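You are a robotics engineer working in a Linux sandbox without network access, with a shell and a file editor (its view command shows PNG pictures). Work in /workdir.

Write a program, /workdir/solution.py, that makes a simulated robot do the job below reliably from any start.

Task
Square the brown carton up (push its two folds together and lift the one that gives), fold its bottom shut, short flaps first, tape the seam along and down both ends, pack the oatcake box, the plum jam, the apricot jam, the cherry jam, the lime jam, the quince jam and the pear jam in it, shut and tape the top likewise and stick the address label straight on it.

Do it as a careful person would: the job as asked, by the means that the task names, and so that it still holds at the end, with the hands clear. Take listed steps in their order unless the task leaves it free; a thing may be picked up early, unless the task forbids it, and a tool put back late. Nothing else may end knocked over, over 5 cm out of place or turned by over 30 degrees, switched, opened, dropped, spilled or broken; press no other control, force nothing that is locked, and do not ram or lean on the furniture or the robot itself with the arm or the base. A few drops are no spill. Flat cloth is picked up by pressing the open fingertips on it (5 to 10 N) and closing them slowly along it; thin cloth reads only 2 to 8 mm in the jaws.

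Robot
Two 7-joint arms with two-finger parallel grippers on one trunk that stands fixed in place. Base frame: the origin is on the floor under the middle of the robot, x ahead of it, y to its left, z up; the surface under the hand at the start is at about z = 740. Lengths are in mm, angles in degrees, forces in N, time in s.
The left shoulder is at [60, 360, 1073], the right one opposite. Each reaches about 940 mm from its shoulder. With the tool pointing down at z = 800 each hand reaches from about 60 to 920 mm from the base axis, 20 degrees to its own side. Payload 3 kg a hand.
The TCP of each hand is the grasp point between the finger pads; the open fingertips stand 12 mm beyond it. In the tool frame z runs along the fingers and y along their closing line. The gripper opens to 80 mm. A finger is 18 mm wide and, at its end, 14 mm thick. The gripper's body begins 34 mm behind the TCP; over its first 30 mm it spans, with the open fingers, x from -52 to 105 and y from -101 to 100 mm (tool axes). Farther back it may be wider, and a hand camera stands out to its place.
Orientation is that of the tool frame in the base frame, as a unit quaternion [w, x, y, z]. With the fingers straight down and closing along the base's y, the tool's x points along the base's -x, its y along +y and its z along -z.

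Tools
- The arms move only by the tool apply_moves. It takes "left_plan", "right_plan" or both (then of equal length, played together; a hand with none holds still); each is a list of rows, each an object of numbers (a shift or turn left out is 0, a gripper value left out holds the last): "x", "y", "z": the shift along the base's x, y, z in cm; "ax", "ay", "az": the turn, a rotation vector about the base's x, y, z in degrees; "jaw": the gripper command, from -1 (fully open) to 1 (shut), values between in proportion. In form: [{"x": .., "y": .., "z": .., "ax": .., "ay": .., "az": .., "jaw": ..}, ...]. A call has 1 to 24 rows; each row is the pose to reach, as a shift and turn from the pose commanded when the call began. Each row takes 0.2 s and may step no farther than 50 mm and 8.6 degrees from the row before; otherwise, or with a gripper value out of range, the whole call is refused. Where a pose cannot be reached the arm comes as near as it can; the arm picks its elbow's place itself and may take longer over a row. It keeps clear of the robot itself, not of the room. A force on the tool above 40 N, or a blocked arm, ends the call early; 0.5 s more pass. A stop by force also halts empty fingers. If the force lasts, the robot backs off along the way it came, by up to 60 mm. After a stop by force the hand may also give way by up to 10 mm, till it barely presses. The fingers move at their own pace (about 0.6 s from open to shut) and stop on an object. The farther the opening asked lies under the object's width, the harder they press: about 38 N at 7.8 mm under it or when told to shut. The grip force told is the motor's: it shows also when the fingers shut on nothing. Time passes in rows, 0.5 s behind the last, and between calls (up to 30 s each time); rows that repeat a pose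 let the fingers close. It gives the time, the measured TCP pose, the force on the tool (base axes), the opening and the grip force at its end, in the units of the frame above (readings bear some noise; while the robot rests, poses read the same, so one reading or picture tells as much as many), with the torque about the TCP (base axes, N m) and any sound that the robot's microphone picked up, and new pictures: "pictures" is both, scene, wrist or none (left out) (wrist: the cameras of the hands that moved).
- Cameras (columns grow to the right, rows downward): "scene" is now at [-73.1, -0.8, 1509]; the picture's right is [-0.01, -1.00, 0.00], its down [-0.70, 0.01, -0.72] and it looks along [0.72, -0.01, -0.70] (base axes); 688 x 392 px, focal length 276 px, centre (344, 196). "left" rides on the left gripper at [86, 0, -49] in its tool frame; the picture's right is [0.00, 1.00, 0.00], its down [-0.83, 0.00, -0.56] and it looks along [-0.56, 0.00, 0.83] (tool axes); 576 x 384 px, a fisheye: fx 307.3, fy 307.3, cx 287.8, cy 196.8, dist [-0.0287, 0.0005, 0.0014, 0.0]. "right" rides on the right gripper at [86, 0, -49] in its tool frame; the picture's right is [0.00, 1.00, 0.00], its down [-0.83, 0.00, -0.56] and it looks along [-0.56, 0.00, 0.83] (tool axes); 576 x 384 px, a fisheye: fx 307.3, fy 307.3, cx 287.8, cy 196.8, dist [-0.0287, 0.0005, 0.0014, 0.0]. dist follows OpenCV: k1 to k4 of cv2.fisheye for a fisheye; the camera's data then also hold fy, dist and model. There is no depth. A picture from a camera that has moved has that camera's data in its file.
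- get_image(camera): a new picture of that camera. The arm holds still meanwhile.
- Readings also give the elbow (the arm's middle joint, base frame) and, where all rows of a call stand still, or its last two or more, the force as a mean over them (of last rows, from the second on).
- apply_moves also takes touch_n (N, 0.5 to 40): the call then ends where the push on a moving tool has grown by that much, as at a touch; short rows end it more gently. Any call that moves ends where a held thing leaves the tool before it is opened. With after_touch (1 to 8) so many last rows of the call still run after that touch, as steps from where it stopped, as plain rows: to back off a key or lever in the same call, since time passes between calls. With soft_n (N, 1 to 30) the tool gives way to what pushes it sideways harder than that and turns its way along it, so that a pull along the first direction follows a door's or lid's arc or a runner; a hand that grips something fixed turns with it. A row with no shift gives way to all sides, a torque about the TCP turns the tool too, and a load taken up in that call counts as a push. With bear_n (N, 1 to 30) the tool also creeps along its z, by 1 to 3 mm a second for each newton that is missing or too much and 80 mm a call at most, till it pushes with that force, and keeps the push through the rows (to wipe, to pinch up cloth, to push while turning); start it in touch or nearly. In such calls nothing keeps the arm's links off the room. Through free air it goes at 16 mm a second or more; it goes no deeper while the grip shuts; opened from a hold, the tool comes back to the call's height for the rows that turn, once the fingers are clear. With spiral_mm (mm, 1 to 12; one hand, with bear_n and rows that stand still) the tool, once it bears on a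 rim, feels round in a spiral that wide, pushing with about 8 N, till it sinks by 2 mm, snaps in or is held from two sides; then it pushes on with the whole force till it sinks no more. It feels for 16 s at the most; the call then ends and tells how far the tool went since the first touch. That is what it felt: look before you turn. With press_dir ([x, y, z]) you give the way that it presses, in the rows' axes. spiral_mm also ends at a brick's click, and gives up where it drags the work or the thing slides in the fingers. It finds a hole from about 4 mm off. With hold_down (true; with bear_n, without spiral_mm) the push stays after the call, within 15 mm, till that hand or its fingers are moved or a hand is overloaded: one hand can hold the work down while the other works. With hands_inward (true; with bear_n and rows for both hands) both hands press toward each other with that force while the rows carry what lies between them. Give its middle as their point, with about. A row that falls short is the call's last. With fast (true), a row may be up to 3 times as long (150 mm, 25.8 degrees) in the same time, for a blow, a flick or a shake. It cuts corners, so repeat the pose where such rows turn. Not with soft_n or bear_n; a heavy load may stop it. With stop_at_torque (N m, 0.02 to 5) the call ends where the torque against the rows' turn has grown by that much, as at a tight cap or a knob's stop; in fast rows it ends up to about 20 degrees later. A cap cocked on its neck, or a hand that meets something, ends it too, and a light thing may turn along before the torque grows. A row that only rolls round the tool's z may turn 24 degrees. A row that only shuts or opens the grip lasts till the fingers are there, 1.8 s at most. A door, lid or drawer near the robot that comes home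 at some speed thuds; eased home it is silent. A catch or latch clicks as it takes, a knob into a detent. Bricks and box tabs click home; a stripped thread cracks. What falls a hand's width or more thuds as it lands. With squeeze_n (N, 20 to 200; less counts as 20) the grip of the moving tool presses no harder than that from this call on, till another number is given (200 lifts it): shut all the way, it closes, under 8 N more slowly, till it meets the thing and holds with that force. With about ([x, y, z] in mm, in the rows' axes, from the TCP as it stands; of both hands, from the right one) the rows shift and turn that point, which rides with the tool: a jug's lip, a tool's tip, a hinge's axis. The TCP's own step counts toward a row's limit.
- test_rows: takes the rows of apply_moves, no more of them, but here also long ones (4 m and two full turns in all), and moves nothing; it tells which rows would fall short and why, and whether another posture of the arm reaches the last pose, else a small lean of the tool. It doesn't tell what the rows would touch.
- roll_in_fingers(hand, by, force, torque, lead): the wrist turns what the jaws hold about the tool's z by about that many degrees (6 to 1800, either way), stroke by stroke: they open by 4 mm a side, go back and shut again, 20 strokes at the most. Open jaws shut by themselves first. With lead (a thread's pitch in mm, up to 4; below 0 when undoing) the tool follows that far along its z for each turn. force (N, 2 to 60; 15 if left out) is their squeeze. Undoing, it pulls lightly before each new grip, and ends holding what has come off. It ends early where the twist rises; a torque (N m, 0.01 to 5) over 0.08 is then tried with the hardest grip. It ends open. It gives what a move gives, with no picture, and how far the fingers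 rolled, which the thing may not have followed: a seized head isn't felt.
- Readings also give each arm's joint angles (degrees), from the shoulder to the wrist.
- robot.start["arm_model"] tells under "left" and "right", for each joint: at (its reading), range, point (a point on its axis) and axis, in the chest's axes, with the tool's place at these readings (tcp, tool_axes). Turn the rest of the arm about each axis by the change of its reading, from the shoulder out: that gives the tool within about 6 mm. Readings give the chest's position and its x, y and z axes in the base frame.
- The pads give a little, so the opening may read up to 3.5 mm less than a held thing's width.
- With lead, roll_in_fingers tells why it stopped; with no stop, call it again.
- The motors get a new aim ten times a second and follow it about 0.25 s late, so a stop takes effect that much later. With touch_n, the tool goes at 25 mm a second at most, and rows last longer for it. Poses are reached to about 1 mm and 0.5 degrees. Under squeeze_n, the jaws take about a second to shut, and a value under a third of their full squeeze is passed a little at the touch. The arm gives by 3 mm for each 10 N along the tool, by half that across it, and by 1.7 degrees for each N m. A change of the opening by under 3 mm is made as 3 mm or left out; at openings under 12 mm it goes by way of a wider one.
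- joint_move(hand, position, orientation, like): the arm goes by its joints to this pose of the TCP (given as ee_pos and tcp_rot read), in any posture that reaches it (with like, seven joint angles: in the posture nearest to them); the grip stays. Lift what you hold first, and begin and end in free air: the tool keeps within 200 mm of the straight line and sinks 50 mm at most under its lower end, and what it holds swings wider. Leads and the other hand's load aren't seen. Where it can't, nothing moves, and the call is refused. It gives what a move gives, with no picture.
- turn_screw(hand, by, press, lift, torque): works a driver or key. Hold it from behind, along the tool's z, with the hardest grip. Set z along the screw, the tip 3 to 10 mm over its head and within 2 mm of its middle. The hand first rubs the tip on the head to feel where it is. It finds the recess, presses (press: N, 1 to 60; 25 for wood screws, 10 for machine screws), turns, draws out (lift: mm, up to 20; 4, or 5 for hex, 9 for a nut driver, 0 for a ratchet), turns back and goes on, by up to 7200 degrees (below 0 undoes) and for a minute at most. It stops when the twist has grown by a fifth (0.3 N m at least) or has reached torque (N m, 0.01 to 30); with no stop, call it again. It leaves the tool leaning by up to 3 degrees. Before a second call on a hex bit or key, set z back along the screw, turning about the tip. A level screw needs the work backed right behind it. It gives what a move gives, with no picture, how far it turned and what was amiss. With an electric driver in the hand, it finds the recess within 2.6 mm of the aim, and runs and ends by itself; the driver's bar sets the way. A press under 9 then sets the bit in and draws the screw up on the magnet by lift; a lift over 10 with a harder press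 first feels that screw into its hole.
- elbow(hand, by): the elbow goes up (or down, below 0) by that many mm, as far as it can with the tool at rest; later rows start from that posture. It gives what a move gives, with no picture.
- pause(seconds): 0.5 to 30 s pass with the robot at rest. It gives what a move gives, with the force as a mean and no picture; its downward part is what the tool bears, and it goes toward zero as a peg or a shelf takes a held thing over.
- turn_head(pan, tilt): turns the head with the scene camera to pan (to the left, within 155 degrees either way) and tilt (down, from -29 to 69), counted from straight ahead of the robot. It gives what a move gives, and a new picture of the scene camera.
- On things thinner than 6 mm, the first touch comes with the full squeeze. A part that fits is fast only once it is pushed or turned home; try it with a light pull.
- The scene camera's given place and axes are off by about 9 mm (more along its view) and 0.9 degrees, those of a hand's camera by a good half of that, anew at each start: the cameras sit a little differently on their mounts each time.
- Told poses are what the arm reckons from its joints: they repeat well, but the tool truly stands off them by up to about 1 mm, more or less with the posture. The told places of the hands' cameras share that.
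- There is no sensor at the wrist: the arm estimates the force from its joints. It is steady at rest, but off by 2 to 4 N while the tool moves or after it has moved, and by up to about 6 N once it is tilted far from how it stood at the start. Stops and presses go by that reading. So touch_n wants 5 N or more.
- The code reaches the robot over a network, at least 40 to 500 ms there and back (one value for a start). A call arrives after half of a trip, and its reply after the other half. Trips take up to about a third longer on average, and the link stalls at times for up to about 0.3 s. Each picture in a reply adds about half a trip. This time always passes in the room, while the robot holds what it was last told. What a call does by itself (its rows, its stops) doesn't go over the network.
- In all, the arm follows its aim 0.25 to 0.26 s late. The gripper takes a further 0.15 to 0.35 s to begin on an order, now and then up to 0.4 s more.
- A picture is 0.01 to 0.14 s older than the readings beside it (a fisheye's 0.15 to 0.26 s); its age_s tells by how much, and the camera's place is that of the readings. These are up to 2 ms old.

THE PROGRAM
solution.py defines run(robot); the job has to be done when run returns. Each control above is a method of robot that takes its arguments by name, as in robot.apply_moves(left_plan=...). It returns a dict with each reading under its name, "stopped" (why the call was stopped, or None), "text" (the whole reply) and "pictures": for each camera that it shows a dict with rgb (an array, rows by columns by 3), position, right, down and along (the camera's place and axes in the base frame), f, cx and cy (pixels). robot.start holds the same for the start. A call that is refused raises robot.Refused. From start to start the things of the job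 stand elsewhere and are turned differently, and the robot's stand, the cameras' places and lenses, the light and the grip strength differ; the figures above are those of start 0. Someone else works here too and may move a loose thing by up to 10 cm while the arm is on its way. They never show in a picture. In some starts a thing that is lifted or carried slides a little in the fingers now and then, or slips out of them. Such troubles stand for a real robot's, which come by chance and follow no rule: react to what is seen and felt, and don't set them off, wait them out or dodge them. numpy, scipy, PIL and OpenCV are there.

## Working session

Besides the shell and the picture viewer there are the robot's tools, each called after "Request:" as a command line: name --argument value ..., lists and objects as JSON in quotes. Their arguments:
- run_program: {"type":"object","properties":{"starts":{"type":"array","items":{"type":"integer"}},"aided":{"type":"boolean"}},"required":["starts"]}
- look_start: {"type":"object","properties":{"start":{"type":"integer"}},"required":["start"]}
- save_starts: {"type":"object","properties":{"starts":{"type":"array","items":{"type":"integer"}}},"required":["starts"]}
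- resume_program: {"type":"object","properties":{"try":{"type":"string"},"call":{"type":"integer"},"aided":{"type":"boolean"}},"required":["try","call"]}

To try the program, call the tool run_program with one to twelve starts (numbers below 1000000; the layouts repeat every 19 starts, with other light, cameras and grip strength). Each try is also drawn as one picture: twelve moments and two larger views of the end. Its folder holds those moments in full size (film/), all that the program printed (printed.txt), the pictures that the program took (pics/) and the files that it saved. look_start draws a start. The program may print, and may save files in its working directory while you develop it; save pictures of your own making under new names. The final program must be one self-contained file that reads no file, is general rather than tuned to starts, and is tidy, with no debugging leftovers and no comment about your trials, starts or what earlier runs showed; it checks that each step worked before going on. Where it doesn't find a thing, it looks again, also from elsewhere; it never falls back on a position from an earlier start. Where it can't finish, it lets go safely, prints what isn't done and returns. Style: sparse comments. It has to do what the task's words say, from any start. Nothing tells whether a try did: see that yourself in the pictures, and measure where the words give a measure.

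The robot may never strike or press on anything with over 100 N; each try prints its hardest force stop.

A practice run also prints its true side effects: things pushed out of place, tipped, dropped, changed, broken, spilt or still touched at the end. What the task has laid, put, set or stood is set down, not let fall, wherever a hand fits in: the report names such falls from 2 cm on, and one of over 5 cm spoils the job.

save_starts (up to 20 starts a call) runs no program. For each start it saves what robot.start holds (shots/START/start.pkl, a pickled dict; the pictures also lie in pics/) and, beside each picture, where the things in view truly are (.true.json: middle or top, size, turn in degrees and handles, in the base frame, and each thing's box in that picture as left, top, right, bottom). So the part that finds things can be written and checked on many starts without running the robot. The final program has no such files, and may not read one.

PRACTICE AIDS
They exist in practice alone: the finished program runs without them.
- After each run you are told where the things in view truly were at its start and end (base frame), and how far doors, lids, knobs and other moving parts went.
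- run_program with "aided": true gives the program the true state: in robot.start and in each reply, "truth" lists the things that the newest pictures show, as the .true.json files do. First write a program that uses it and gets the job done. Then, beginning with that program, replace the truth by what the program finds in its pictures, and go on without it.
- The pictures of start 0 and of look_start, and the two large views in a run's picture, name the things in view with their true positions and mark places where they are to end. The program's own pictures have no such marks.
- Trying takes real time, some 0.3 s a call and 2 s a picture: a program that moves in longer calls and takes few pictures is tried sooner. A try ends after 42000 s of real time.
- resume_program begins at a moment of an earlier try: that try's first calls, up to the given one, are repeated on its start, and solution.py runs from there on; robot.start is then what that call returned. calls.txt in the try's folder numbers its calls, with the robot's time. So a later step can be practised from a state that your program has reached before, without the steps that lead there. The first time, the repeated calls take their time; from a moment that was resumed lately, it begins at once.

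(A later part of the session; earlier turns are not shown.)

```bash
cd /workdir/src; cat p3_pilot.py p4_moves.py
```

```text
# ---------------------------------------------------------------- routes

BODY = np.array([(i * x, y, z) for x, half, z in ((20, 103, -35), (30, 96, -78), (24, 103, -112))
                 for i in (-1, 1) for y in np.linspace(-half, half, 7)]
                + [(x, y, z) for x, z in ((-52, -40), (45, -55), (73, -51), (101, -56), (108, -85), (-45, -160), (45, -160))
                   for y in (-24, 0, 24)] + [(-35, -72, -128), (-72, -35, -128), (-52, -52, -150)])
AMPLE = 20
EASY_POSTURE = vec(0, 0, 0, 125, 0, 60, 0)
Way = namedtuple('Way', 'margin plain top entry arc postures')


def hand_points(opening):
    fingers = [(x, side * (opening / 2 + t), z) for side in (-1, 1) for x in (-9, 9)
               for t, z in ((0, 12), (14, 12), (0, -12), (20, -12), (26, -30))]
    return np.r_[BODY, fingers]


def raised(waypoint, z):
    return (vec(*waypoint[0][:2], max(z, waypoint[0][2])), *waypoint[1:])


def densify(path):
    return [path[0]] + [row[0] for row in subdivide([path], 50, 10)]


class Pilot(Bot):
    """Finds ways through free air, and postures that keep the arms off the room."""

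    def __init__(self, robot):
        super().__init__(robot)
        chest = vec(*robot.start['chest position'])
        self.arms = {h: Arm(robot.start['arm_model'][h], chest) for h in SIDES}
        self.table, self.half_width = BASE, 600
        self.things = []
        self.load = {h: np.zeros((0, 3)) for h in SIDES}

    def gap(self, P, skip=None):
        """How far points are from the side walls and from all things but one."""
        return np.min([self.half_width + 15 - abs(self.table.local(P)[..., 1])]
                      + [thing.gap(P) for thing in self.things if thing is not skip], 0)

    def room(self, hand, p, R, opening=80, skip=None):
        """How far a hand and its load stay from walls and things at these poses."""
        P = p[..., None, :] + np.r_[hand_points(opening), self.load[hand]] @ R.swapaxes(-1, -2)
        return self.gap(P, skip).min(-1)

    def room_along(self, hand, path, **options):
        return self.room(hand, np.array([w[0] for w in path]), np.array([w[1] for w in path]), **options).min()

    def margin(self, hand, q):
        P, radii = self.arms[hand].links(q)
        gap = np.minimum(self.gap(P), P[..., 2] - TABLE) - radii
        trunk = np.hypot(P[..., 0], P[..., 1]).min(1) - 190
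        return np.minimum(np.minimum(gap.min(1), trunk), 3 * self.arms[hand].slack(q))

    def trace(self, hand, q, path):
        """Follows a path from many postures at once. Gives the last postures and the least margins."""
        least = np.inf
        for w in path:
            q, miss = self.arms[hand].follow(q, *w[:2])
            least = np.minimum(least, self.margin(hand, q) - 20 * np.maximum(miss - 1, 0))
        return q, least

    def postures(self, hand, p, R):
        arm = self.arms[hand]
        share = np.random.default_rng(0).uniform(.15, .85, (160, 7))
        q, miss = arm.follow(arm.low + (arm.high - arm.low) * share, p, R, rounds=25)
        return q[(miss < .5) & (self.margin(hand, q) > 0)]

    def apart(self, hand, p, R):
        """How far a hand and its load stay from the other arm at these poses."""
        other = LEFT if hand == RIGHT else RIGHT
        balls, radii = self.arms[other].links(self.joints(other)[None])
        tcp, axes = self.pose(other)
        balls, radii = np.r_[balls[0], tcp + BODY[::3] @ axes.T], np.r_[radii, [25] * len(BODY[::3])]
        P = p[..., None, :] + np.r_[BODY[::2], self.load[hand]] @ R.swapaxes(-1, -2)
        return (np.linalg.norm(P[..., None, :] - balls, axis=-1) - radii).min((-1, -2))

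    def flight(self, hand, start, goal, spare):
        """Poses from over start to over goal, as low as they pass all things with room to spare."""
        def lowest(start, goal):
            for z in min(start[0][2], goal[0][2]) + np.arange(0, 500, 20):
                poses = [raised(start, z)] + swing(hand, raised(start, z), raised(goal, z))
                P = np.array([p + np.r_[hand_points(80), self.load[hand]] @ R.T for p, R, *_ in poses])
                if min([P[..., 2].min() - JAR_TOP] + [thing.gap(P).min() for thing in self.things]) > spare:
                    break
            return poses[:-1] + [raised(goal, z)]

        return lowest(lowest(start, start)[0], lowest(goal, goal)[0])

    def plan(self, hand, path, like=None):
        """A way to a path's start, at some height over things."""
        ways = []
        for spare in 18, 70:
            ways.append(self.way_along(hand, self.flight(hand, self.aim[hand], path[0], spare), path, like))
            if ways[-1].margin > 12:
                break
        return max(ways, key=lambda way: way.margin)

    def way_along(self, hand, flight, path, like):
        """Goes straight if the arm can do the whole path after that,
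        else along an arc or by the joints into a better posture. Plain is the margin without the joints' move."""
        top, entry = flight[0], flight[-1]
        onward = densify([entry] + path)
        q, _ = self.trace(hand, self.joints(hand)[None], densify([self.aim[hand], top]))

        def judge(flight):
            there, margin = self.trace(hand, q, flight)
            after = self.trace(hand, there, onward)[1][0]
            return (min(margin[0], self.room_along(hand, flight) + 2), there,
                    after if like is None or norm(there - like) < 120 else min(after, 0))

        during, _, after = judge(flight)
        straight = Way(min(during, after), min(during, after), top, entry, [], [])
        Q = self.postures(hand, *entry[:2]) if straight.margin < AMPLE else []
        if not len(Q):
            return straight
        between = q + (Q - q) * np.linspace(0, 1, 15)[1:, None, None]
        margins = self.trace(hand, Q, onward)[1]
        for joints, middle in zip(between[:-1], sin(np.linspace(0, 180, 15)[1:])):
            p, R, _, _ = self.arms[hand].forward(joints)
            stray = middle * abs(Q - q)[:, :3].max(1) / 4
            margins = np.min([margins, self.margin(hand, joints) - stray, self.room(hand, p, R) - 5,
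                              self.apart(hand, p, R), p[:, 2] - min(top[0][2], entry[0][2]) + 75], 0)
        merit = (np.minimum(margins, 2 * AMPLE) - .25 * np.maximum(abs(Q[:, [0, 2]]) - 70, 0).sum(1)
                 - .08 * np.linalg.norm(Q - (q if like is None else like), axis=1))
        if like is not None:
            merit[np.linalg.norm(Q - like, axis=1) > 120] -= 100
        best = np.argsort(-merit)[:5]
        if margins[best[0]] < straight.margin + 3:
            return straight
        arc = densify([top] + list(zip(*self.arms[hand].forward(between[:, best[0]])[:2])))
        during, there, after = judge(arc)
        if during < 5 or norm(there - Q[best[0]]) > 120:
            return straight._replace(margin=margins[best[0]], postures=Q[best])
        return Way(margins[best[0]], after, top, entry, arc, Q[best] if after < min(AMPLE, margins[best[0]] - 5) else [])

    def travel(self, paths, frame=BASE, like=None, detour=False):
        """Brings each hand to the start of its path, in a posture that can do the rest."""
        paths = {h: [frame.pose(*w) for w in path] for h, path in paths.items()}
        for _ in range(3):
            ways = {h: self.set_out(h, path, like, detour) for h, path in paths.items()}
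            self.glide({h: way.top for h, way in ways.items() if not way.arc and not len(way.postures)})
            self.play({h: [(*w, *way.entry[2:]) for w in swing(h, self.aim[h], way.entry)] + paths[h][:1]
                       for h, way in ways.items()}, step=47, degrees=8)
            paths = {h: path for h, path in paths.items() if self.margin_along(h, path) < min(8, ways[h].margin - 8)}
            if not paths:
                return
        require(all(self.margin_along(h, path) > -8 for h, path in paths.items()), 'the arm takes no safe posture')

    def set_out(self, hand, path, like, detour):
        """Chooses a way, and changes the arm's posture if that asks for it."""
        way = self.plan(hand, path, like)
        if way.margin < 0 or not self.change_posture(hand, way):
            if not detour:
                self.draw_back(hand)
                way = self.plan(hand, path, like)
            require(way.margin > min(0, self.margin_along(hand, [])) - 5 and self.change_posture(hand, way),
                    'no safe way for the arm')
        return way

    def margin_along(self, hand, path):
        return self.trace(hand, self.joints(hand)[None], densify([self.aim[hand]] + path))[1][0]

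    def draw_back(self, hand):
        """Takes a hand up into free air, and unwinds its arm."""
        self.travel({hand: [(vec(560, SIDES[hand] * 300, 1080), DOWN)]}, detour=True)
        if norm(self.joints(hand) - EASY_POSTURE) > 90:
            with suppress(self.robot.Refused):
                self.reposture(hand, *self.aim[hand], EASY_POSTURE)

    def glide(self, goals):
        if any(norm(w[0] - self.aim[h][0]) > 3 for h, w in goals.items()):
            self.play({h: [w] for h, w in goals.items()})

    def change_posture(self, hand, way):
        """A long move by the joints may sink, so after an arc the hand first rises."""
        if way.arc:
            self.play({hand: way.arc})
        if not len(way.postures):
            return True
        far = way.arc and norm(self.joints(hand) - way.postures[0]) > 50
        goal = raised(way.entry, min(way.entry[0][2] + 80, 1100)) if far else way.entry
        self.play({hand: [goal if way.arc else way.top]})
        for like in way.postures:
            try:
                with suppress(self.robot.Refused):
                    self.reposture(hand, *goal[:2], like)
                    return True
            except Stopped:
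                return False
        return way.plain > 3

    def mind_elbow(self, hand, path, frame):
        """Raises the elbow if it would swing into the room along a path."""
        if self.margin_along(hand, [frame.pose(*w) for w in path]) < AMPLE:
            self.state = self.robot.elbow(hand=hand, by=80)


# ---------------------------------------------------------------- manoeuvres, in the carton's frame
# Its seam runs along y. A manoeuvre gives one hand's legs, each a list of waypoints.

LONG, SHORT, FLAP = 87, 122, 85              # hinges from the middle; a flap's length
RIM, HIGH_RIM = TABLE + 99, TABLE + 183      # the short flaps' hinges: top up, bottom up
LONG_RIM, LID = 4, 6                         # the long flaps' hinges and their top, over that


def lengthwise(side, lean):
    return Rx(-side * lean) @ DOWN


def crosswise(side, lean):
    return Rx(-side * lean) @ Rz(-side * 90) @ DOWN


def level(side, roll, dip):
    return Ry(-roll) @ tool((0, -side * cos(dip), -sin(dip)), (0, 0, 1))


def by_point(place, R, point, *opening):
    """The waypoint that brings a point of the tool to a place."""
    return (vec(*place) - R @ point, R, *opening)


def offset(waypoint, *shift):
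    return (waypoint[0] + shift, *waypoint[1:])


def on_flap(hinge, way, angle, reach, R, opening, finger=0):
    """A fingertip behind a flap that has folded by an angle toward a way."""
    along, behind = way * sin(angle) + UP * cos(angle), UP * sin(angle) - way * cos(angle)
    lead = np.clip(-8 * behind @ R, -1, 1)
    point = vec(9 * lead[0], finger * (opening / 2 + 7) + 7 * lead[1], 12)
    return by_point(hinge + along * reach + 2 * behind, R, point, opening)


def opening_legs(side, first, slide, sunk=10):
    """Pushes the two folds together and lifts the right one, from the angle at which the walls stand.
    On the way the hands slide the carton by (x, y, yaw)."""
    def left(angle, push):
        lean = np.interp(angle, (16, 30, 50, 80), (-8, 10, 10, 33))
        depth = np.interp(lean, (-8, 10), (6, 0))
        y = 205 - 110 * (1 - cos(angle)) + 3 * sin(angle) - push
        return by_point((0, y, TABLE + 1 + 18 * sin(max(lean, 10)) + depth * .8), crosswise(1, lean), (-9, 0, 12 - depth), 48)

    def right(angle, push):
        lean = np.interp(angle, (40, 88), (0, -40))
        depth = np.interp(angle, (0, 40, 50, 88), (7, 4, 8, 10))
        y = -35 - 110 * (1 - cos(angle)) - 170 * cos(angle) - 4 * sin(angle) + push
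        z = TABLE + np.interp(angle, (0, 5, 40, 50), (11, 5, -1, 3)) + 170 * sin(angle)
        return by_point((0, y, z), crosswise(-1, lean), (-9.5, 0, 12 - depth), 48)

    def at(angle, push=None):
        push = np.interp(angle, (8, 16, 40, 50), (14, 9, 5, 2)) if push is None else push
        return offset((left if side > 0 else right)(angle, push), 0, 25 * (1 - cos(first)), 0)

    def slid(waypoints, share=1):
        return [Frame(*vec(*slide) * share).pose(*w) for w in waypoints]

    def beyond(angle, y, z):
        return offset(top[-1], 0, 170 * (cos(102) - cos(angle)) + y, 170 * (sin(angle) - sin(102)) + z)

    beside = at(first, -14)
    top = [offset(at(88), 0, y * (side < 0), z * (side < 0)) for y, z in ((12, 0), (26, -2))]
    lift = [slid([at(a)], ramp(a, 30, 88))[0] for a in (5, 8, 12, 16, 22, 30, 40, 50, 60, 70, 80, 88) if a > first]
    if side > 0:
        clear = [offset(top[-1], 0, y, z) for y, z in ((45, 4), (90, 60), (90, 150))]
        rest = clear, clear[-1:], clear[-1:], clear[-1:]
    else:
        rest = (top[-1:], [beyond(a, 0, -sunk - 8 * ramp(a, 102, 120)) for a in range(105, 121, 5)],
                [beyond(a, 0, -sunk - 8) for a in range(125, 141, 5)],
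                [beyond(a, -14, 4) for a in range(130, 94, -5)] + [beyond(95, -74, 64)])
    return ([offset(beside, 0, 0, 110), offset(beside, 0, 0, 50)], [offset(beside, 0, 0, 20), beside, at(first)],
            lift + slid(top), *map(slid, rest))


def clasp(side, frame, z, roll, dip, half=115):
    """A hand's fingertips on the carton's end wall."""
    edge = 9 * np.sign(dip)
    return frame.pose(*by_point(vec(0, side * half, z) + Ry(-roll) @ vec(0, 0, edge), level(side, roll, dip), (edge, 0, 12), 72))


def tumbling_legs(side, start, goal, low, high, rolls, dips, carry):
    """Clasps the carton by its ends, turns it about its length and sets it down at the goal."""
    def at(share, z, half=115):
        frame = Frame(*(start.origin + (goal.origin - start.origin) * share)[:2], start.yaw + (goal.yaw - start.yaw) * share)
        return clasp(side, frame, z, np.interp(share, (0, 1), rolls), np.interp(share, np.linspace(0, 1, len(dips)), dips), half)

    return ([at(0, low + 150, 155), at(0, low + 80, 152)], [at(0, low + 20, 150), at(0, low, 140)],
            [at(0, low, 128), at(0, low, 118)],
            [at(share, carry) for share in np.linspace(0, 1, 13)] + [at(1, high + 8)], [at(1, high), at(1, high, 132)],
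            [at(1, high + 20, 150), at(1, high + 150, 158)])


def crease_short_legs(side, rim, first):
    """Folds a short flap in and past level, from the angle at which it stands."""
    R, hinge, way = lengthwise(side, 12), vec(10, side * SHORT, rim), vec(0, -side, 0)
    fold = [on_flap(hinge, way, a, np.interp(a, (0, 45, 90, 135), (58, 52, 36, 28)), R, 80, -side) for a in range(0, 106, 7)]
    lead = [offset(fold[0], 0, side * (FLAP * sin(-a) + min(5, -a / 4)), FLAP * (cos(a) - 1)) for a in np.arange(first, 0, 8)]
    start = (lead + fold)[0]
    return ([offset(start, 0, side * 30, 130), offset(start, 0, side * 15, 0)], lead + fold,
            fold[-2:-9:-2] + [offset(fold[-8], 0, side * 40, 110)])


def tuck_legs(side, rim):
    """One finger keeps a short flap down while the other draws a long flap over it."""
    end = -side

    def at(y, z, roll, opening):
        R = level(side, end * roll, 20)
        point = (-9, -end * np.sign(R[0, 1]) * (opening / 2 + 14), 12)
        return by_point((end * 29, side * y, rim + z), R, point, opening)

    def astride(angle):
        reach, roll = 58 - .22 * angle, angle
        for _ in range(4):
            out = 2 + 11.5 * abs(sin(angle - roll))
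            d = vec(LONG - 29 - reach * sin(angle) + out * cos(angle), 8 + reach * cos(angle) + out * sin(angle))
            span = np.sqrt(d @ d - 11.5 ** 2)
            roll = bearing(d) - bearing((span, 11.5))
        return at(95, -8, roll, span - 14)

    pinch = [at(95, -9, roll, 80) for roll in (18, 22, 26, 30, 34)]
    for angle in (0, 5, 10, 15, 20, 25, 30, 35, 40, 46, 52, 58, 64, 70, 76):
        pinch += [(*pinch[-1][:2], astride(angle)[2]), astride(angle)]
    ease = [offset(w, 0, 0, 1.5 * i) for i, w in enumerate(pinch[-6:-19:-2], 1)]
    return ([at(165, 170, 15, 80), at(160, 32, 15, 80)],
            [at(140, 32, 15, 80), at(97, 30, 15, 80), at(96, 0, 15, 80), at(95, -10, 15, 80)], pinch, ease,
            [offset(ease[-1], 0, 0, 17), offset(ease[-1], 0, side * 45, 22)], [offset(ease[-1], 0, side * 70, 120)])


def crease_long_legs(side, rim):
    end = -side
    R, hinge = crosswise(side, 28), vec(end * LONG, side * 6, rim + LONG_RIM)
    fold = [on_flap(hinge, vec(-end, 0, 0), a, 62, R, 50, -end * np.sign(R[0, 1])) for a in range(5, 91, 5)]
    return ([offset(fold[0], 0, side * 90, 80), offset(fold[0], end * 4, side * 20, 45), offset(fold[0], end * 4, 0, 0)],
            fold, [offset(fold[-1], end * 8, 0, 22), offset(fold[-1], end * 28, 0, 50)],
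            [offset(fold[-1], end * 30, side * 20, 80), offset(fold[-1], end * 30, side * 150, 130)])


def hold_legs(side, rim):
    """Both fingers of one hand press the long flaps shut. Then it lets the tape gun pass,
    and steadies the carton on the taped end."""
    top = rim + LID

    def at(angle):
        x, z = LONG - 67 * sin(angle) + 2 * cos(angle), 67 * cos(angle) + 2 * sin(angle)
        return by_point((0, side * 70, rim + LONG_RIM + z), crosswise(side, 28), (9, 0, 12), min(80, 2 * x))

    shut, R = [at(a) for a in range(45, 91, 5)], crosswise(side, 2)
    stay, over = by_point((25, -side * 45, top), R, (9, 0, 12)), (vec(-35, side * 45, top + 290), R)
    aside = (vec(-45, side * 410, top + 300), R)
    return ([offset(shut[0], 0, 0, 60), offset(shut[0], 0, 0, 8)], shut + [offset(shut[-1], 0, 0, -d) for d in (2, 4)],
            [offset(shut[-1], 0, 0, 8)],
            [(*offset(shut[-1], 0, side * 30, 48)[:2], 80), (vec(-15, side * 270, top + 150), crosswise(side, 20)), aside],
            [over, offset(stay, -25, side * 15, 175)], [offset(stay, 0, 0, 20)], [offset(stay, 0, 0, -4)],
            [offset(stay, -10, side * 8, 120), over], [offset(aside, 0, side * 30, 20)])


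def spread_short_legs(side):
    R, hinge = crosswise(side, 8), vec(0, side * SHORT, RIM + 2)
    fold = [on_flap(hinge, vec(0, side, 0), a, np.interp(a, (0, 30, 90), (68, 66, 62)), R, 60) for a in np.linspace(0, 115, 18)]
    return ([offset(fold[0], 0, -side * 12, 110), offset(fold[0], 0, -side * 12, 0)], fold,
            fold[15:6:-2] + [offset(fold[7], 0, 0, 90)])


def spread_long_legs(side):
    R, hinge = Ry(-10 * (side > 0)) @ crosswise(side, 28), vec(side * LONG, side * 14, RIM + 6)
    fold = [on_flap(hinge, vec(side, 0, 0), a, 68, R, 30, side * np.sign(R[0, 1])) for a in range(0, 46, 5)]
    return ([offset(fold[0], -side * 10, side * 120, 110), offset(fold[0], -side * 10, side * 30, 80),
             offset(fold[0], -side * 10, 0, 0)], fold,
            fold[6::-3] + [offset(fold[0], 0, side * 30, 80), offset(fold[0], 0, side * 160, 130)])


LABEL_HOLD = tool((1, 0, -1), (0, 1, 0))


def peeling_legs():
    """In the label's frame: scoops up its free end and, once the fingers have shut, peels it off its stand."""
    legs = [(-95, 90), (-85, 30)], [(-85, 8), (-55, 6), (-46, 12), (-40, 20)], [(-50, 30)], [(-80, 150)]
    return [[(vec(x, 0, LABEL_TOP + z), LABEL_HOLD) for x, z in leg] for leg in legs]


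def labelling_legs(side):
    """Sets the hanging label's edge on the far flap, lays it down and draws the opened fingers off."""
    legs = [(3, 150), (3, 110)], [(3, 92), (10, 80), (26, 55), (37, 34), (39, 28)], [(48, 24), (76, 24)], [(102, 90)]
    return [[(vec(44, y, RIM + LID + z), Rz(-90) @ LABEL_HOLD, opening) for y, z in leg]
            for leg, opening in zip(legs, (0, 0, 12, 12))]


def pinning_legs(side):
    """Holds the label down while the other hand comes off its glue."""
    legs = [(170, 130)], [(34, 14)], [(34, -5)], [(34, 14), (170, 130)]
    return [[by_point((44, side * y, RIM + LID + z), crosswise(side, 28), (9, 0, 12), 30) for y, z in leg] for leg in legs]


ROLLER = vec(183, -31, 0)
GUN_UPRIGHT = tool((1, 0, 0), (0, 0, 1)) @ DOWN.T
GUN_HOLD = Ry(7) @ DOWN
GUN_HANGS = vec(570, -20, 1220), GUN_UPRIGHT @ GUN_HOLD


def trimming_legs(side):
    """The tape gun sags in the fingers as it is lifted. The other hand pushes its head back till it hangs plumb."""
    legs = [(140, 190), (140, 30)], [(40, 30)], [(64, 30), (64, 220)]
    return [[(GUN_HANGS[0] + (x, side * y, -135), level(side, 0, 12), 0) for x, y in leg] for leg in legs]


def taping_legs(top, first, last, short=0):
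    """Rolls tape up the right wall, along the seam and down the left wall, and cuts it.
    The gun leans along each push, since the fingers bear little twist. A far lean is for a weak grip,
    which gives way, so the roller then keeps moving into the wall."""
    def at(y, z, lean):
        G = Rx(lean) @ GUN_UPRIGHT
        return vec(0, y, top + z) + G @ (vec(short, 0, 0) - ROLLER), G @ GUN_HOLD

    give = ramp(first, 36, 50)
    low = 6 * give - 55
    legs = ([(-165, 100, 8), (-165, 70, 18)], [(-165, low, first)], [(-142, low, first), (-130 - 2 * give, low, first)],
            [(3 * give - 130, -30, first), (5 * give - 130, 9 * give - 6, first), (-133, 7, first - 6), (-133, 12, 28),
             (-127, 15, 24), (-114, 15, 24), (-108, 12, 20), (-106, 12, 10)],
            [(-22, 12, 8)], [(30, 12.3, -20), (116, 12.3, -35), (118, 11.5, -66)],
            [(y, z, last) for y, z in ((124, 11), (129, 11), (136, 9), (141, 3), (142, -8), (137, -11), (131, -17))],
            [(129, -24, last), (129 - 4 * ramp(last, -66, -75), -57, last)],
            [(130, -57, -36), (170, -57, -45)], [(170, 100, -30), (-120, 120, -10)])
    return [[at(*w) for w in leg] for leg in legs]
```

```bash
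cd /workdir/src; cat p5_carton.py; sed -n 1,330p p6_job.py
```

```text
# ---------------------------------------------------------------- seeing the carton

def lying(angles):
    """The panels of the carton on its side, its end walls at an angle to the table."""
    dy, dz = 170 * cos(angles[0]), 170 * sin(angles[0])
    ring = [(120 + dy / 2, 0), (dy / 2 - 120, 0), (-120 - dy / 2, dz + 6), (120 - dy / 2, dz + 6)]
    ring = [(y + 3 * np.sign(y), z + TABLE) for y, z in ring]
    return np.array([[(-134, *a), (134, *a), (134, *b), (-134, *b)] for a, b in zip(ring, np.roll(ring, 1, 0))])


def upright(rim):
    """The panels of the standing carton, by the angles of its left, right, far and near flap."""
    def panels(angles):
        found = [[(-LONG, -SHORT, TABLE + 8), (LONG, -SHORT, TABLE + 8), (LONG, SHORT, TABLE + 8), (-LONG, SHORT, TABLE + 8)]]
        for out, half, width, z, angle in zip(np.array([(0, 1, 0), (0, -1, 0), (1, 0, 0), (-1, 0, 0)]),
                                              (SHORT, SHORT, LONG, LONG), (LONG, LONG, SHORT, SHORT),
                                              (rim, rim, rim + LONG_RIM, rim + LONG_RIM), angles):
            across, hinge = np.cross(UP, out), out * half + UP * z
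            foot, wall = out * (half + 2) + UP * TABLE, across * (width + 2)
            tip, flap = hinge + FLAP * (UP * cos(angle) - out * sin(angle)), across * (width - 3)
            found += [[foot - wall, foot + wall, hinge + 2 * out + wall, hinge + 2 * out - wall],
                      [hinge - flap, hinge + flap, tip + flap, tip - flap]]
        return np.array(found)
    return panels


TOP_UP, BOTTOM_UP = upright(RIM), upright(HIGH_RIM)


def bounds(panels):
    return [(0, 0, *abs(part[..., :2]).max((0, 1)), 0, part[..., 2].max()) for part in np.array_split(panels, 2)]


class Likeness:
    """Scores how well panels cover what is brown in a picture, and how well their borders lie on its edges."""

    def __init__(self, view, around, cell, spare, blur, edges):
        pixels = view.project(around)
        low = np.maximum(pixels.min(0) - spare, 0)
        high = np.maximum(low + 30, np.minimum(pixels.max(0) + spare, view.clear.shape[::-1]))
        grid = np.dstack(np.meshgrid(np.arange(low[0], high[0], cell), np.arange(low[1], high[1], cell)))
        self.shape, self.eye = grid.shape[:2], view.position
        self.rays = np.float32(view.rays(grid).reshape(-1, 3).T)
        clear = sample(view.clear, grid)
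        brown, light = (sample(cv2.GaussianBlur(f, (0, 0), blur), grid) for f in (view.field('brown'), view.colours[..., 2]))
        self.cover = (2 * brown - 1) * clear * ramp(light, -2.2, -1.4)
        changes = [abs(np.diff(light, axis=axis)) / .25 + abs(np.diff(brown, axis=axis)) / .5 for axis in (0, 1)]
        self.borders = [(np.tanh(c) - .3) * np.delete(clear, 0, axis) for axis, c in enumerate(changes) if edges]

    def labels(self, panels):
        """The number of the nearest panel in each direction, 0 for none."""
        corner = panels[:, 0]
        inverse = np.linalg.inv(np.stack([panels[:, 1] - corner, panels[:, 3] - corner, corner - self.eye], 2))
        labels, nearest = np.zeros(self.rays.shape[1], np.uint8), np.zeros(self.rays.shape[1], np.float32)
        for k, (a, b, nearness) in enumerate(np.float32(inverse) @ self.rays, 1):
            hit = (np.minimum(a, b) > 0) & (np.maximum(np.maximum(a, b), nearest) < nearness)
            labels[hit], nearest[hit] = k, nearness[hit]
        return labels.reshape(self.shape)

    def score(self, panels):
        labels = self.labels(panels)
        return self.cover[labels > 0].sum() + sum(b[np.diff(labels, axis=axis) > 0].sum() for axis, b in enumerate(self.borders))

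    def match(self, panels):
        """From -1 to 1: how brown the panels are, less how brown the band round them is."""
        inside = np.uint8(self.labels(panels) > 0)
        band = cv2.dilate(inside, np.ones((17, 17))) - inside
        return (self.cover[inside > 0].sum() / (inside.sum() + 1) - self.cover[band > 0].sum() / (band.sum() + 1)) / 2


def fit_carton(views, frame, shape, angles, choices=()):
    """The carton's frame and the angles of its shape, each out of some choices, and how well that matches."""
    def panels(x):
        return frame.moved(*x[:3]).points(shape(x[3:]))

    def best(options):
        return max(options, key=lambda x: sum(scorer.score(panels(x)) for scorer in scorers))

    def climb(x, steps):
        for _ in range(12):
            before = x
            for step in steps:
                x = best([x, x + step, x - step])
            if x is before:
                break
        return x

    x = vec(0, 0, 0, *angles)
    steps = np.diag(vec(1, 1, .4, *[1.5] * len(angles)))[:None if len(choices) else 3]
    for size in 12, 4, 1.5:
        scorers = [Likeness(view, panels(x).reshape(-1, 3), 3, 70, 1, True) for view in views]
        for i in range(3, len(steps)):
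            x = best([x] + [np.r_[x[:i], a, x[i + 1:]] for a in choices])
        x = climb(x, size * steps)
    scorers = [Likeness(view, panels(x).reshape(-1, 3), 1.5, 18, 4, False) for view in views]
    for size in 1.2, .4:
        x = climb(x, size * steps[:3])
    return frame.moved(*x[:3]), list(x[3:]), min(scorer.match(panels(x)) for scorer in scorers)


def lies_flat_at(views, frame):
    """Whether there is card under all four corners."""
    return all(sample(view.field('brown'), view.project(frame.points(np.array([[(x, y, TABLE + 6) for x in (-122, 122)]])))).min() > .5
               for view, y in zip(views, (192, -192)))


def tape_gaps(views, frame, top):
    """How many of some spots along the seam and down both ends are no more orange than the card beside them."""
    gaps = 0
    for view, side in zip(views, (1, -1)):
        spots = [(side * y, top) for y in (10, 35, 60, 85, 110)] + [(side * (SHORT + 2), top - z) for z in (10, 22, 34)]
        P = frame.points(np.array([[(x, y, z) for x in (-10, 0, 10, -50, -42, 42, 50)] for y, z in spots]))
        blueness = sample(view.colours[..., 1], view.project(P))
        gaps += int((np.median(blueness[:, 3:], 1) - np.median(blueness[:, :3], 1) < .1).sum())
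    return gaps


# ---------------------------------------------------------------- the job

SURVEY = ((20, 300, 1080, 0, 0), (130, 220, 1040, 55, 8), (100, 370, 940, 0, 8),
          (170, 340, 1080, -90, 12), (240, 330, 1020, -170, 8))
CAMERA = vec(86, 0, -49)
SHOULDERS = {h: vec(60, side * 360, 1073) for h, side in SIDES.items()}
TURN_UP = dict(low=TABLE + 88.5, high=TABLE + 135.5, rolls=(30, -60), dips=(12, 12), carry=TABLE + 172)
TURN_OVER = dict(low=TABLE + 107, high=TABLE + 82, rolls=(180, 0), dips=(-12, -3, -.1, -.1, .1, .1, 4, 13), carry=TABLE + 180)
SPREAD, HALF_SHUT, SHUT = [-58, -58, -18, -18], [87, 87, 44, 44], [90] * 4
# Jars at one end of the carton: x, y, the hand's yaw, its pitch on the jar, and the jar's tilt on the way in.
SLOTS = (56, 79, 0, -6, 16), (-56, 79, 180, -6, 16), (0, 72, 180, -12, 0)
TAPING_POSTURE = vec(61, 4, -42, 139, -156, 53, -4)
LOOKS = {BOX: [BOX, FALLEN_BOX], FALLEN_BOX: [BOX, FALLEN_BOX], FALLEN_JAR: [JAR]}
WIDTHS = {JAR: [49], FALLEN_JAR: [49, 63], BOX: [39], FALLEN_BOX: [59], GUN: [22]}
TURNS = {JAR: range(0, 360, 30), FALLEN_JAR: (0, -30, 30), BOX: (0, 180), FALLEN_BOX: (0, 180), GUN: [0]}
# Pitches and cants of the hand for moving goods, the easiest first.
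SLANTS = (((0, 15, -15, 30, -30, 42, -42, -52), [0]), ((20, -20, 25, -25, -30), [0]), ((-36, -47, -52), [0]),
          ((0, 30, -30, 42, -42, -50), (-14, 14)))
RAISING = [(vec(12, 0, TABLE + 25), Ry(lean) @ Rz(yaw) @ DOWN, opening)
           for opening in (80, 68) for lean, yaw in ((48, 0), (35, 180), (25, 180))]
SHIFTING = [(Rz(yaw) @ vec(-10 * np.sign(pitch), 0, TABLE + 29), Rz(yaw) @ Rx(cant) @ Ry(-pitch) @ DOWN, 80)
            for pitch, cant, yaw in product((0, 20, -20, 35, -35, -50), (0, 12, -12), range(0, 360, 90))]
BY_NECK, BY_TAIL = 14, 28                    # the hand's pitch on the tape gun, to carry it and to drag it


def stretch(hand, p, R):
    """How far the wrist must at least be from the shoulder; 719 is a straight arm."""
    x, y, z = (p - SHOULDERS[hand]) @ R
    return np.hypot(np.hypot(x, y) - 88, z - 210)


def footprint(frame, path):
    """The places on the table over which a hand comes lower than the goods' tops."""
    P = np.concatenate([frame.points(p + hand_points(w) @ R.T) for p, R, w in path])
    return P[P[:, 2] < JAR_TOP + 15] * (1, 1, 0) + UP * TABLE


def floor(frame, length, width):
    return np.array([frame.at(x, y, TABLE) for x in np.linspace(-length, length, 9) for y in np.linspace(-width, width, 9)])


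def grasps(kind, pitches, cants=(0,)):
    """Ways to hold a thing, in its own frame."""
    if kind is GUN:
        return [(vec(-80 * (pitch == BY_TAIL), 0, TABLE + 29), Ry(-pitch) @ DOWN, 56) for pitch in pitches]
    openings = [opening for opening in (80, 64) if opening > WIDTHS[kind][0] + 12]
    yaws = range(0, 360, 10 if kind is JAR else 180)
    return [(Rz(yaw) @ vec(-6 * np.sign(pitch) * (abs(pitch) > 45), 0, kind.top - 3 - np.clip(abs(pitch) - 12, 0, 30) / 6),
             Rz(yaw) @ Rx(cant) @ Ry(-pitch) @ DOWN, opening)
            for opening, pitch, cant, yaw in product(openings, pitches, cants, yaws)]


def capacity(spots, taken, enough):
    """How many more jars fit on some spots once one is taken."""
    for count in range(enough):
        spots = spots[np.linalg.norm(spots - taken, axis=1) > 70]
        if not len(spots):
            return count
        taken = spots[np.linalg.norm(spots - spots.mean(0), axis=1).argmax()]
    return enough


def within_reach(gun):
    """Where a tape gun that lies there has to be drawn, along its handle, before it can be lifted."""
    places = [gun.moved(-d, 0) for d in range(0, 150, 10)]
    return min(places, key=lambda place: max(703, stretch(RIGHT, *place.pose(*grasps(GUN, [BY_NECK])[0])[:2])))


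class Job:
    def __init__(self, robot):
        self.robot, self.bot = robot, Pilot(robot)
        self.green, self.mounts = {}, {h: np.zeros(6) for h in SIDES}
        self.held, self.gun_home, self.views = {}, None, []

    # ---- looking

    def look(self, *hands):
        """Views from hands' cameras. Pictures lag, so the arms first come to rest."""
        self.bot.rest()
        pictures = {h: self.robot.get_image(camera=h)['pictures'][h] for h in hands}
        for h, picture in pictures.items():
            if h not in self.green:
                self.green[h] = table_colour(picture)
        return [View(picture, self.green[h], self.mounts[h]) for h, picture in pictures.items()]

    def survey(self):
        bot = self.bot
        pictures = [self.robot.start['pictures'][h] for h in SIDES]
        bot.table, bot.half_width = find_table([View(p, table_colour(p), np.zeros(6)) for p in pictures])
        views = {h: [] for h in SIDES}
        for shift in (0, 0, 0, 0, 0), (20, -70, 50, 25, 0), (-20, 40, 30, -25, 0):
            for x, y, z, yaw, pitch in np.add(SURVEY, shift):
                bot.travel({h: [(vec(x, s * y, z), Rz(s * yaw) @ Ry(pitch) @ DOWN, 80)] for h, s in SIDES.items()}, bot.table)
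                for h, view in zip(SIDES, self.look(*SIDES)):
                    views[h].append(view)
            if self.take_stock(views):
                return self.settle()
        raise Trouble('not all things are in sight')

    def take_stock(self, views):
        """Finds the things of the job in both hands' views. Tells whether all are there."""
        bot, every = self.bot, views[LEFT] + views[RIGHT]
        area = bot.table.moved(300, 0), 760, 1240
        self.box, self.label, self.gun, self.carton = (Thing(k, k.search(every, *area)[0][1]) for k in (BOX, LABEL, GUN, FLAT))
        bot.things = [self.box, self.label, self.gun, self.carton]

        def lids():
            found = JAR.search(every, bot.table.moved(230, 0), 500, 1200, count=12)
            return [Frame(f.x, f.y, 0) for score, f in found if score > JAR.least and bot.gap(f.at(0, 0, TABLE)) > 12]

        self.mounts = calibrate(views, lids()[:6])
        bot.table, bot.half_width = find_table(every)
        jars = [Thing(JAR, f) for f in (JAR.fit(every, f) for f in lids()) if f][:6]
        frames = [thing.kind.fit(every, thing.frame) for thing in bot.things]
        if len(jars) < 6 or None in frames:
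            return False
        for thing, frame in zip(bot.things, frames):
            thing.frame = frame
        self.goods = [self.box] + name_jams(every, jars)
        bot.things += jars
        return True

    def settle(self):
        x = self.bot.table.x + 92
        y = -3 - .6 * (x - 620)
        spare = np.clip(y - self.bot.table.y + self.bot.half_width - 475, 0, 25)
        self.work = Frame(x, y - spare, -6 - spare / 6)

    def sightings(self, kind, thing, views, size):
        """Places near a thing's last one that look like a kind and are not taken, as (score, frame)."""
        return [(score, f) for score, f in kind.search(views, thing.frame, size + 160, size + 160, count=4)
                if score > kind.least and f.distance(thing.frame) < size / 2 and self.bot.gap(f.at(0, 0, kind.top - 15), thing) > 5]

    def refind(self, thing, views, size=260, kinds=None):
        """Finds a thing at or near its last place. Tells whether it was found."""
        for kind in kinds or LOOKS.get(thing.kind, [thing.kind]):
            for place in [thing.frame] * (kind is GUN) + [f for _, f in self.sightings(kind, thing, views, size)]:
                frame = kind.fit(views, place)
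                if frame and (kind is not BOX or plain_top(views, frame)):
                    thing.become(kind, frame)
                    return True
        return False

    def find_fallen(self, jar, views):
        others = [thing for thing in self.bot.things if thing is not jar]
        for score, frame in self.sightings(FALLEN_JAR, jar, [view.without(others) for view in views], 400):
            if score > JAR.search(views, frame, 120, 120)[0][0]:
                jar.become(FALLEN_JAR, frame)
                return True
        return False

    def look_at(self, hand, frame, z, back, yaw):
        self.bot.travel({hand: [(vec(min(frame.x - back, 760), np.clip(frame.y, -380, 440), z), Rz(yaw) @ DOWN, 80)]})
        return self.look(hand)

    def look_for(self, hand, thing):
        """Looks for a thing from several sides. A fallen jar is stood up; the box may stay on its side."""
        for post in 2 * [(960, 50, 0), (1040, 110, 30), (1040, 110, -30)]:
            views = self.look_at(hand, thing.frame, *post)
            if thing.kind in (JAR, FALLEN_JAR) and self.find_fallen(thing, views):
                if self.find_fallen(thing, self.look_at(hand, thing.frame, 960, 0, 0)) and self.stand_up(hand, thing):
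                    return
            elif self.refind(thing, views, 400):
                return
        raise Trouble(f'the {thing.name} is not to be found')

    def inspect(self, shape, angles):
        """Looks at the carton from its ends and finds its place and the angles of its shape."""
        for higher in 0, 90, 150:
            z = max(shape(angles)[..., 2].max() + 110, TABLE + 290) + higher
            posts = {h: self.carton.frame.pose((0, side * 250, z), crosswise(side, 14)) for h, side in SIDES.items()}
            self.bot.travel({h: [(np.clip(p, (0, -330, 0), (760, 400, 2000)), R, 80)] for h, (p, R) in posts.items()})
            self.views = self.look(*SIDES)
            frame, found, match = self.fit_carton(shape, angles, range(0, 139, 6) if shape is lying else range(-72, 91, 6))
            if match > .45:
                self.carton.frame, self.carton.blocks = frame, bounds(shape(found))
                return found
        raise Trouble('the carton is not as it should be')

    def fit_carton(self, shape, angles, choices=()):
        return fit_carton(self.views, self.carton.frame, shape, angles, choices)

    # ---- picking and placing

    def choose(self, hand, options, thing):
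        """The best of some (frame, grasp) pairs for a hand, or None."""
        bot, ranked = self.bot, []
        for rank, (frame, grasp) in enumerate(options):
            p, R, opening = frame.pose(*grasp)
            room = min(bot.room_along(hand, [(p + UP * z, R) for z in (0, 20, 50, 100)], opening=opening, skip=thing),
                       (p + BODY @ R.T)[:, 2].min() - TABLE - 10)
            twist = abs(lean_and_yaw(hand, R) - lean_and_yaw(hand, bot.aim[hand][1]))[2]
            if room > 2 and stretch(hand, p, R) < 716:
                ranked.append((min(room, 20) - max(0, stretch(hand, p, R) - 670) / 3 - twist / 25
                               - norm(lean_and_yaw(hand, R)[:2]) / 3 + opening / 4, rank))
        best = [options[rank] for _, rank in sorted(ranked, reverse=True)[:16]]
        for first_try in True, False:
            for frame, grasp in best:
                if bot.plan(hand, [frame.pose(*offset(grasp, 0, 0, z)) for z in (45, 0, 45)]).margin > 5:
                    return frame, grasp
            if best and first_try:
                bot.draw_back(hand)
        return None

    def pick(self, hand, thing, pitches, cants=(0,), lift=88):
        """Looks at a thing from close by and takes it. Tells if there was a way to."""
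        bot = self.bot
        for _ in range(6):
            choice = self.choose(hand, [(thing.frame, g) for g in grasps(thing.kind, pitches, cants)], thing)
            if choice is None:
                return False
            kind, (planned, grasp) = thing.kind, choice
            bot.travel({hand: [offset(grasp, 0, 0, z) for z in (45, 0, 45)]}, planned)
            height = max(45, 94 - grasp[1][2] @ CAMERA) + 60 * (BY_TAIL in pitches)
            bot.glide({hand: planned.pose(*offset(grasp[:2], 0, 0, height))})
            if not self.refind(thing, self.look(hand)):
                self.look_for(hand, thing)
                continue
            if thing.kind is not GUN:
                thing.frame = thing.frame.moved(0, 0, wrap(planned.yaw - thing.frame.yaw) if thing.kind is JAR
                                                else 180 * round(wrap(planned.yaw - thing.frame.yaw) / 180))
            if thing.kind is kind and thing.frame.distance(planned) < 10 and abs(wrap(thing.frame.yaw - planned.yaw)) < 8:
                if self.take(hand, thing, grasp, lift):
                    return True
        raise Trouble(f'the {thing.name} cannot be picked up')

    def take(self, hand, thing, grasp, lift=88):
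        bot = self.bot
        widths, squeeze = vec(*WIDTHS[thing.kind]), 200 if thing.kind is GUN else 20
        bot.play({hand: [offset(grasp, 0, 0, 30)]}, thing.frame)
        if bot.feel(hand, thing.frame.at(*grasp[0]), 9) or abs(bot.grip(hand, 0, squeeze_n=squeeze) - widths).min() > 6:
            bot.grip(hand, grasp[2])
            bot.shift({hand: UP * 45}, step=20)
            return False
        bot.things.remove(thing)
        closing = grasp[1][:, 1]
        grasp = grasp[0], turn(np.degrees(np.cross(closing, unit(closing * (1, 1, 0))))) @ grasp[1], grasp[2]
        self.held[hand] = thing, grasp
        bot.load[hand] = (thing.corners() - grasp[0]) @ grasp[1]
        bot.shift({hand: UP * lift}, step=16)
        return True

    def put(self, hand, frame, pose, way, play, clear, blind):
        """Lowers what a hand holds by some offsets from a pose till it stands, and lets go. Tells if there was room."""
        bot = self.bot
        over = offset(pose[:2], *way[0][:2], clear)
        bot.travel({hand: [over, pose[:2], over]}, frame)
        if blind:
            bot.play({hand: [offset(over, 0, 0, -blind)]}, frame, step=12, rest=1)
        bot.feel(hand, frame.points(pose[0] + way), 14 if self.held[hand][0] is self.gun else 7)
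        if bot.pose(hand)[0][2] > pose[0][2] + 18:
            bot.play({hand: [over]}, frame, step=20)
            return False
        self.let_go(hand, play, clear)
        return True

    def let_go(self, hand, play, clear):
        bot = self.bot
        bot.grip(hand, min(80, bot.width(hand) + play))
        del self.held[hand]
        bot.load[hand] = np.zeros((0, 3))
        bot.shift({hand: UP * 30}, step=12)
        bot.shift({hand: UP * (clear - 25)})

    def put_on_table(self, hand, *zones):
        """Stands what a hand holds outside the first zone that leaves a place, else where it came from.
        Tells if it has moved."""
        thing, grasp = self.held[hand]
        home = thing.frame
        for places in chain(*(self.free_places(hand, thing, zone) for zone in zones), [[home]]):
            places = [f.moved(0, 0, yaw) for f in places for yaw in TURNS[thing.kind]]
            while choice := self.choose(hand, [(f, (*grasp[:2], self.bot.width(hand) + 18)) for f in places], thing):
                if self.put(hand, choice[0], grasp, [-3 * UP], 14, 88, 0):
                    thing.frame = choice[0]
                    self.bot.things.append(thing)
                    return thing.frame.distance(home) > 1
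                places = [f for f in places if f.distance(choice[0]) > 70]
        raise Trouble(f'no place for the {thing.name}')

    def stand_up(self, hand, jar):
        """Stands a fallen jar up, or else lays it where there is room for that. Tells if it stands."""
        for left in 3, 2, 1, 0:
            raising = self.choose(hand, [(jar.frame, g) for g in RAISING], jar)
            if raising or not (left and self.thin_out(jar.frame, 100)):
                break
        choice = raising or self.choose(hand, [(jar.frame, g) for g in SHIFTING], jar)
        require(choice, f'the {jar.name} has fallen out of reach')
        _, R, opening = grasp = choice[1]
        self.bot.travel({hand: [offset(grasp, 0, 0, z) for z in (60, 0, 60)]}, jar.frame)
        if not self.take(hand, jar, grasp):
            return False
        zone = floor(self.work, 110, 200)
        if raising:
            jar.become(JAR, jar.frame)
            self.held[hand] = jar, (vec(0, 0, TABLE + 44), Ry(-90) @ R, opening)
        else:
            zone = np.r_[zone, floor(self.bot.table.moved(200, SIDES[hand] * (self.bot.half_width - 35)), 200, 35)]
        self.put_on_table(hand, zone)
        return bool(raising)

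    def handle(self, hand, errand):
        """Does an errand with a thing in the hand, and begins anew when that slips out."""
        lost = None
        for _ in range(5):
            try:
                if lost:
                    self.look_for(hand, lost)
                return errand()
            except Slipped:
                require(hand in self.held, 'a hand lost its hold')
                lost, _ = self.held.pop(hand)
                self.bot.load[hand] = np.zeros((0, 3))
                self.bot.grip(hand, 80)
                lost.frame = Frame(*self.bot.pose(hand)[0][:2], lost.frame.yaw)
                self.bot.things.append(lost)
        raise Trouble('things keep slipping out of the fingers')

    def look_over(self):
        """Makes sure of where the loose things are now."""
        self.bot.travel({h: [(vec(40, s * 310, 1050), DOWN, 80)] for h, s in SIDES.items()}, self.bot.table)
        views = dict(zip(SIDES, self.look(*SIDES)))
        for thing in self.bot.things:
            seen, known = [views[self.hand_for(thing)]], thing.frame
            if thing is not self.carton and not thing.kind.fit(seen, known):
                if self.refind(thing, seen, kinds=[thing.kind]) and thing.frame.distance(known) < 15:
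                    thing.frame = known

    def hand_for(self, thing):
        return LEFT if thing.frame.y > self.work.y else RIGHT
```

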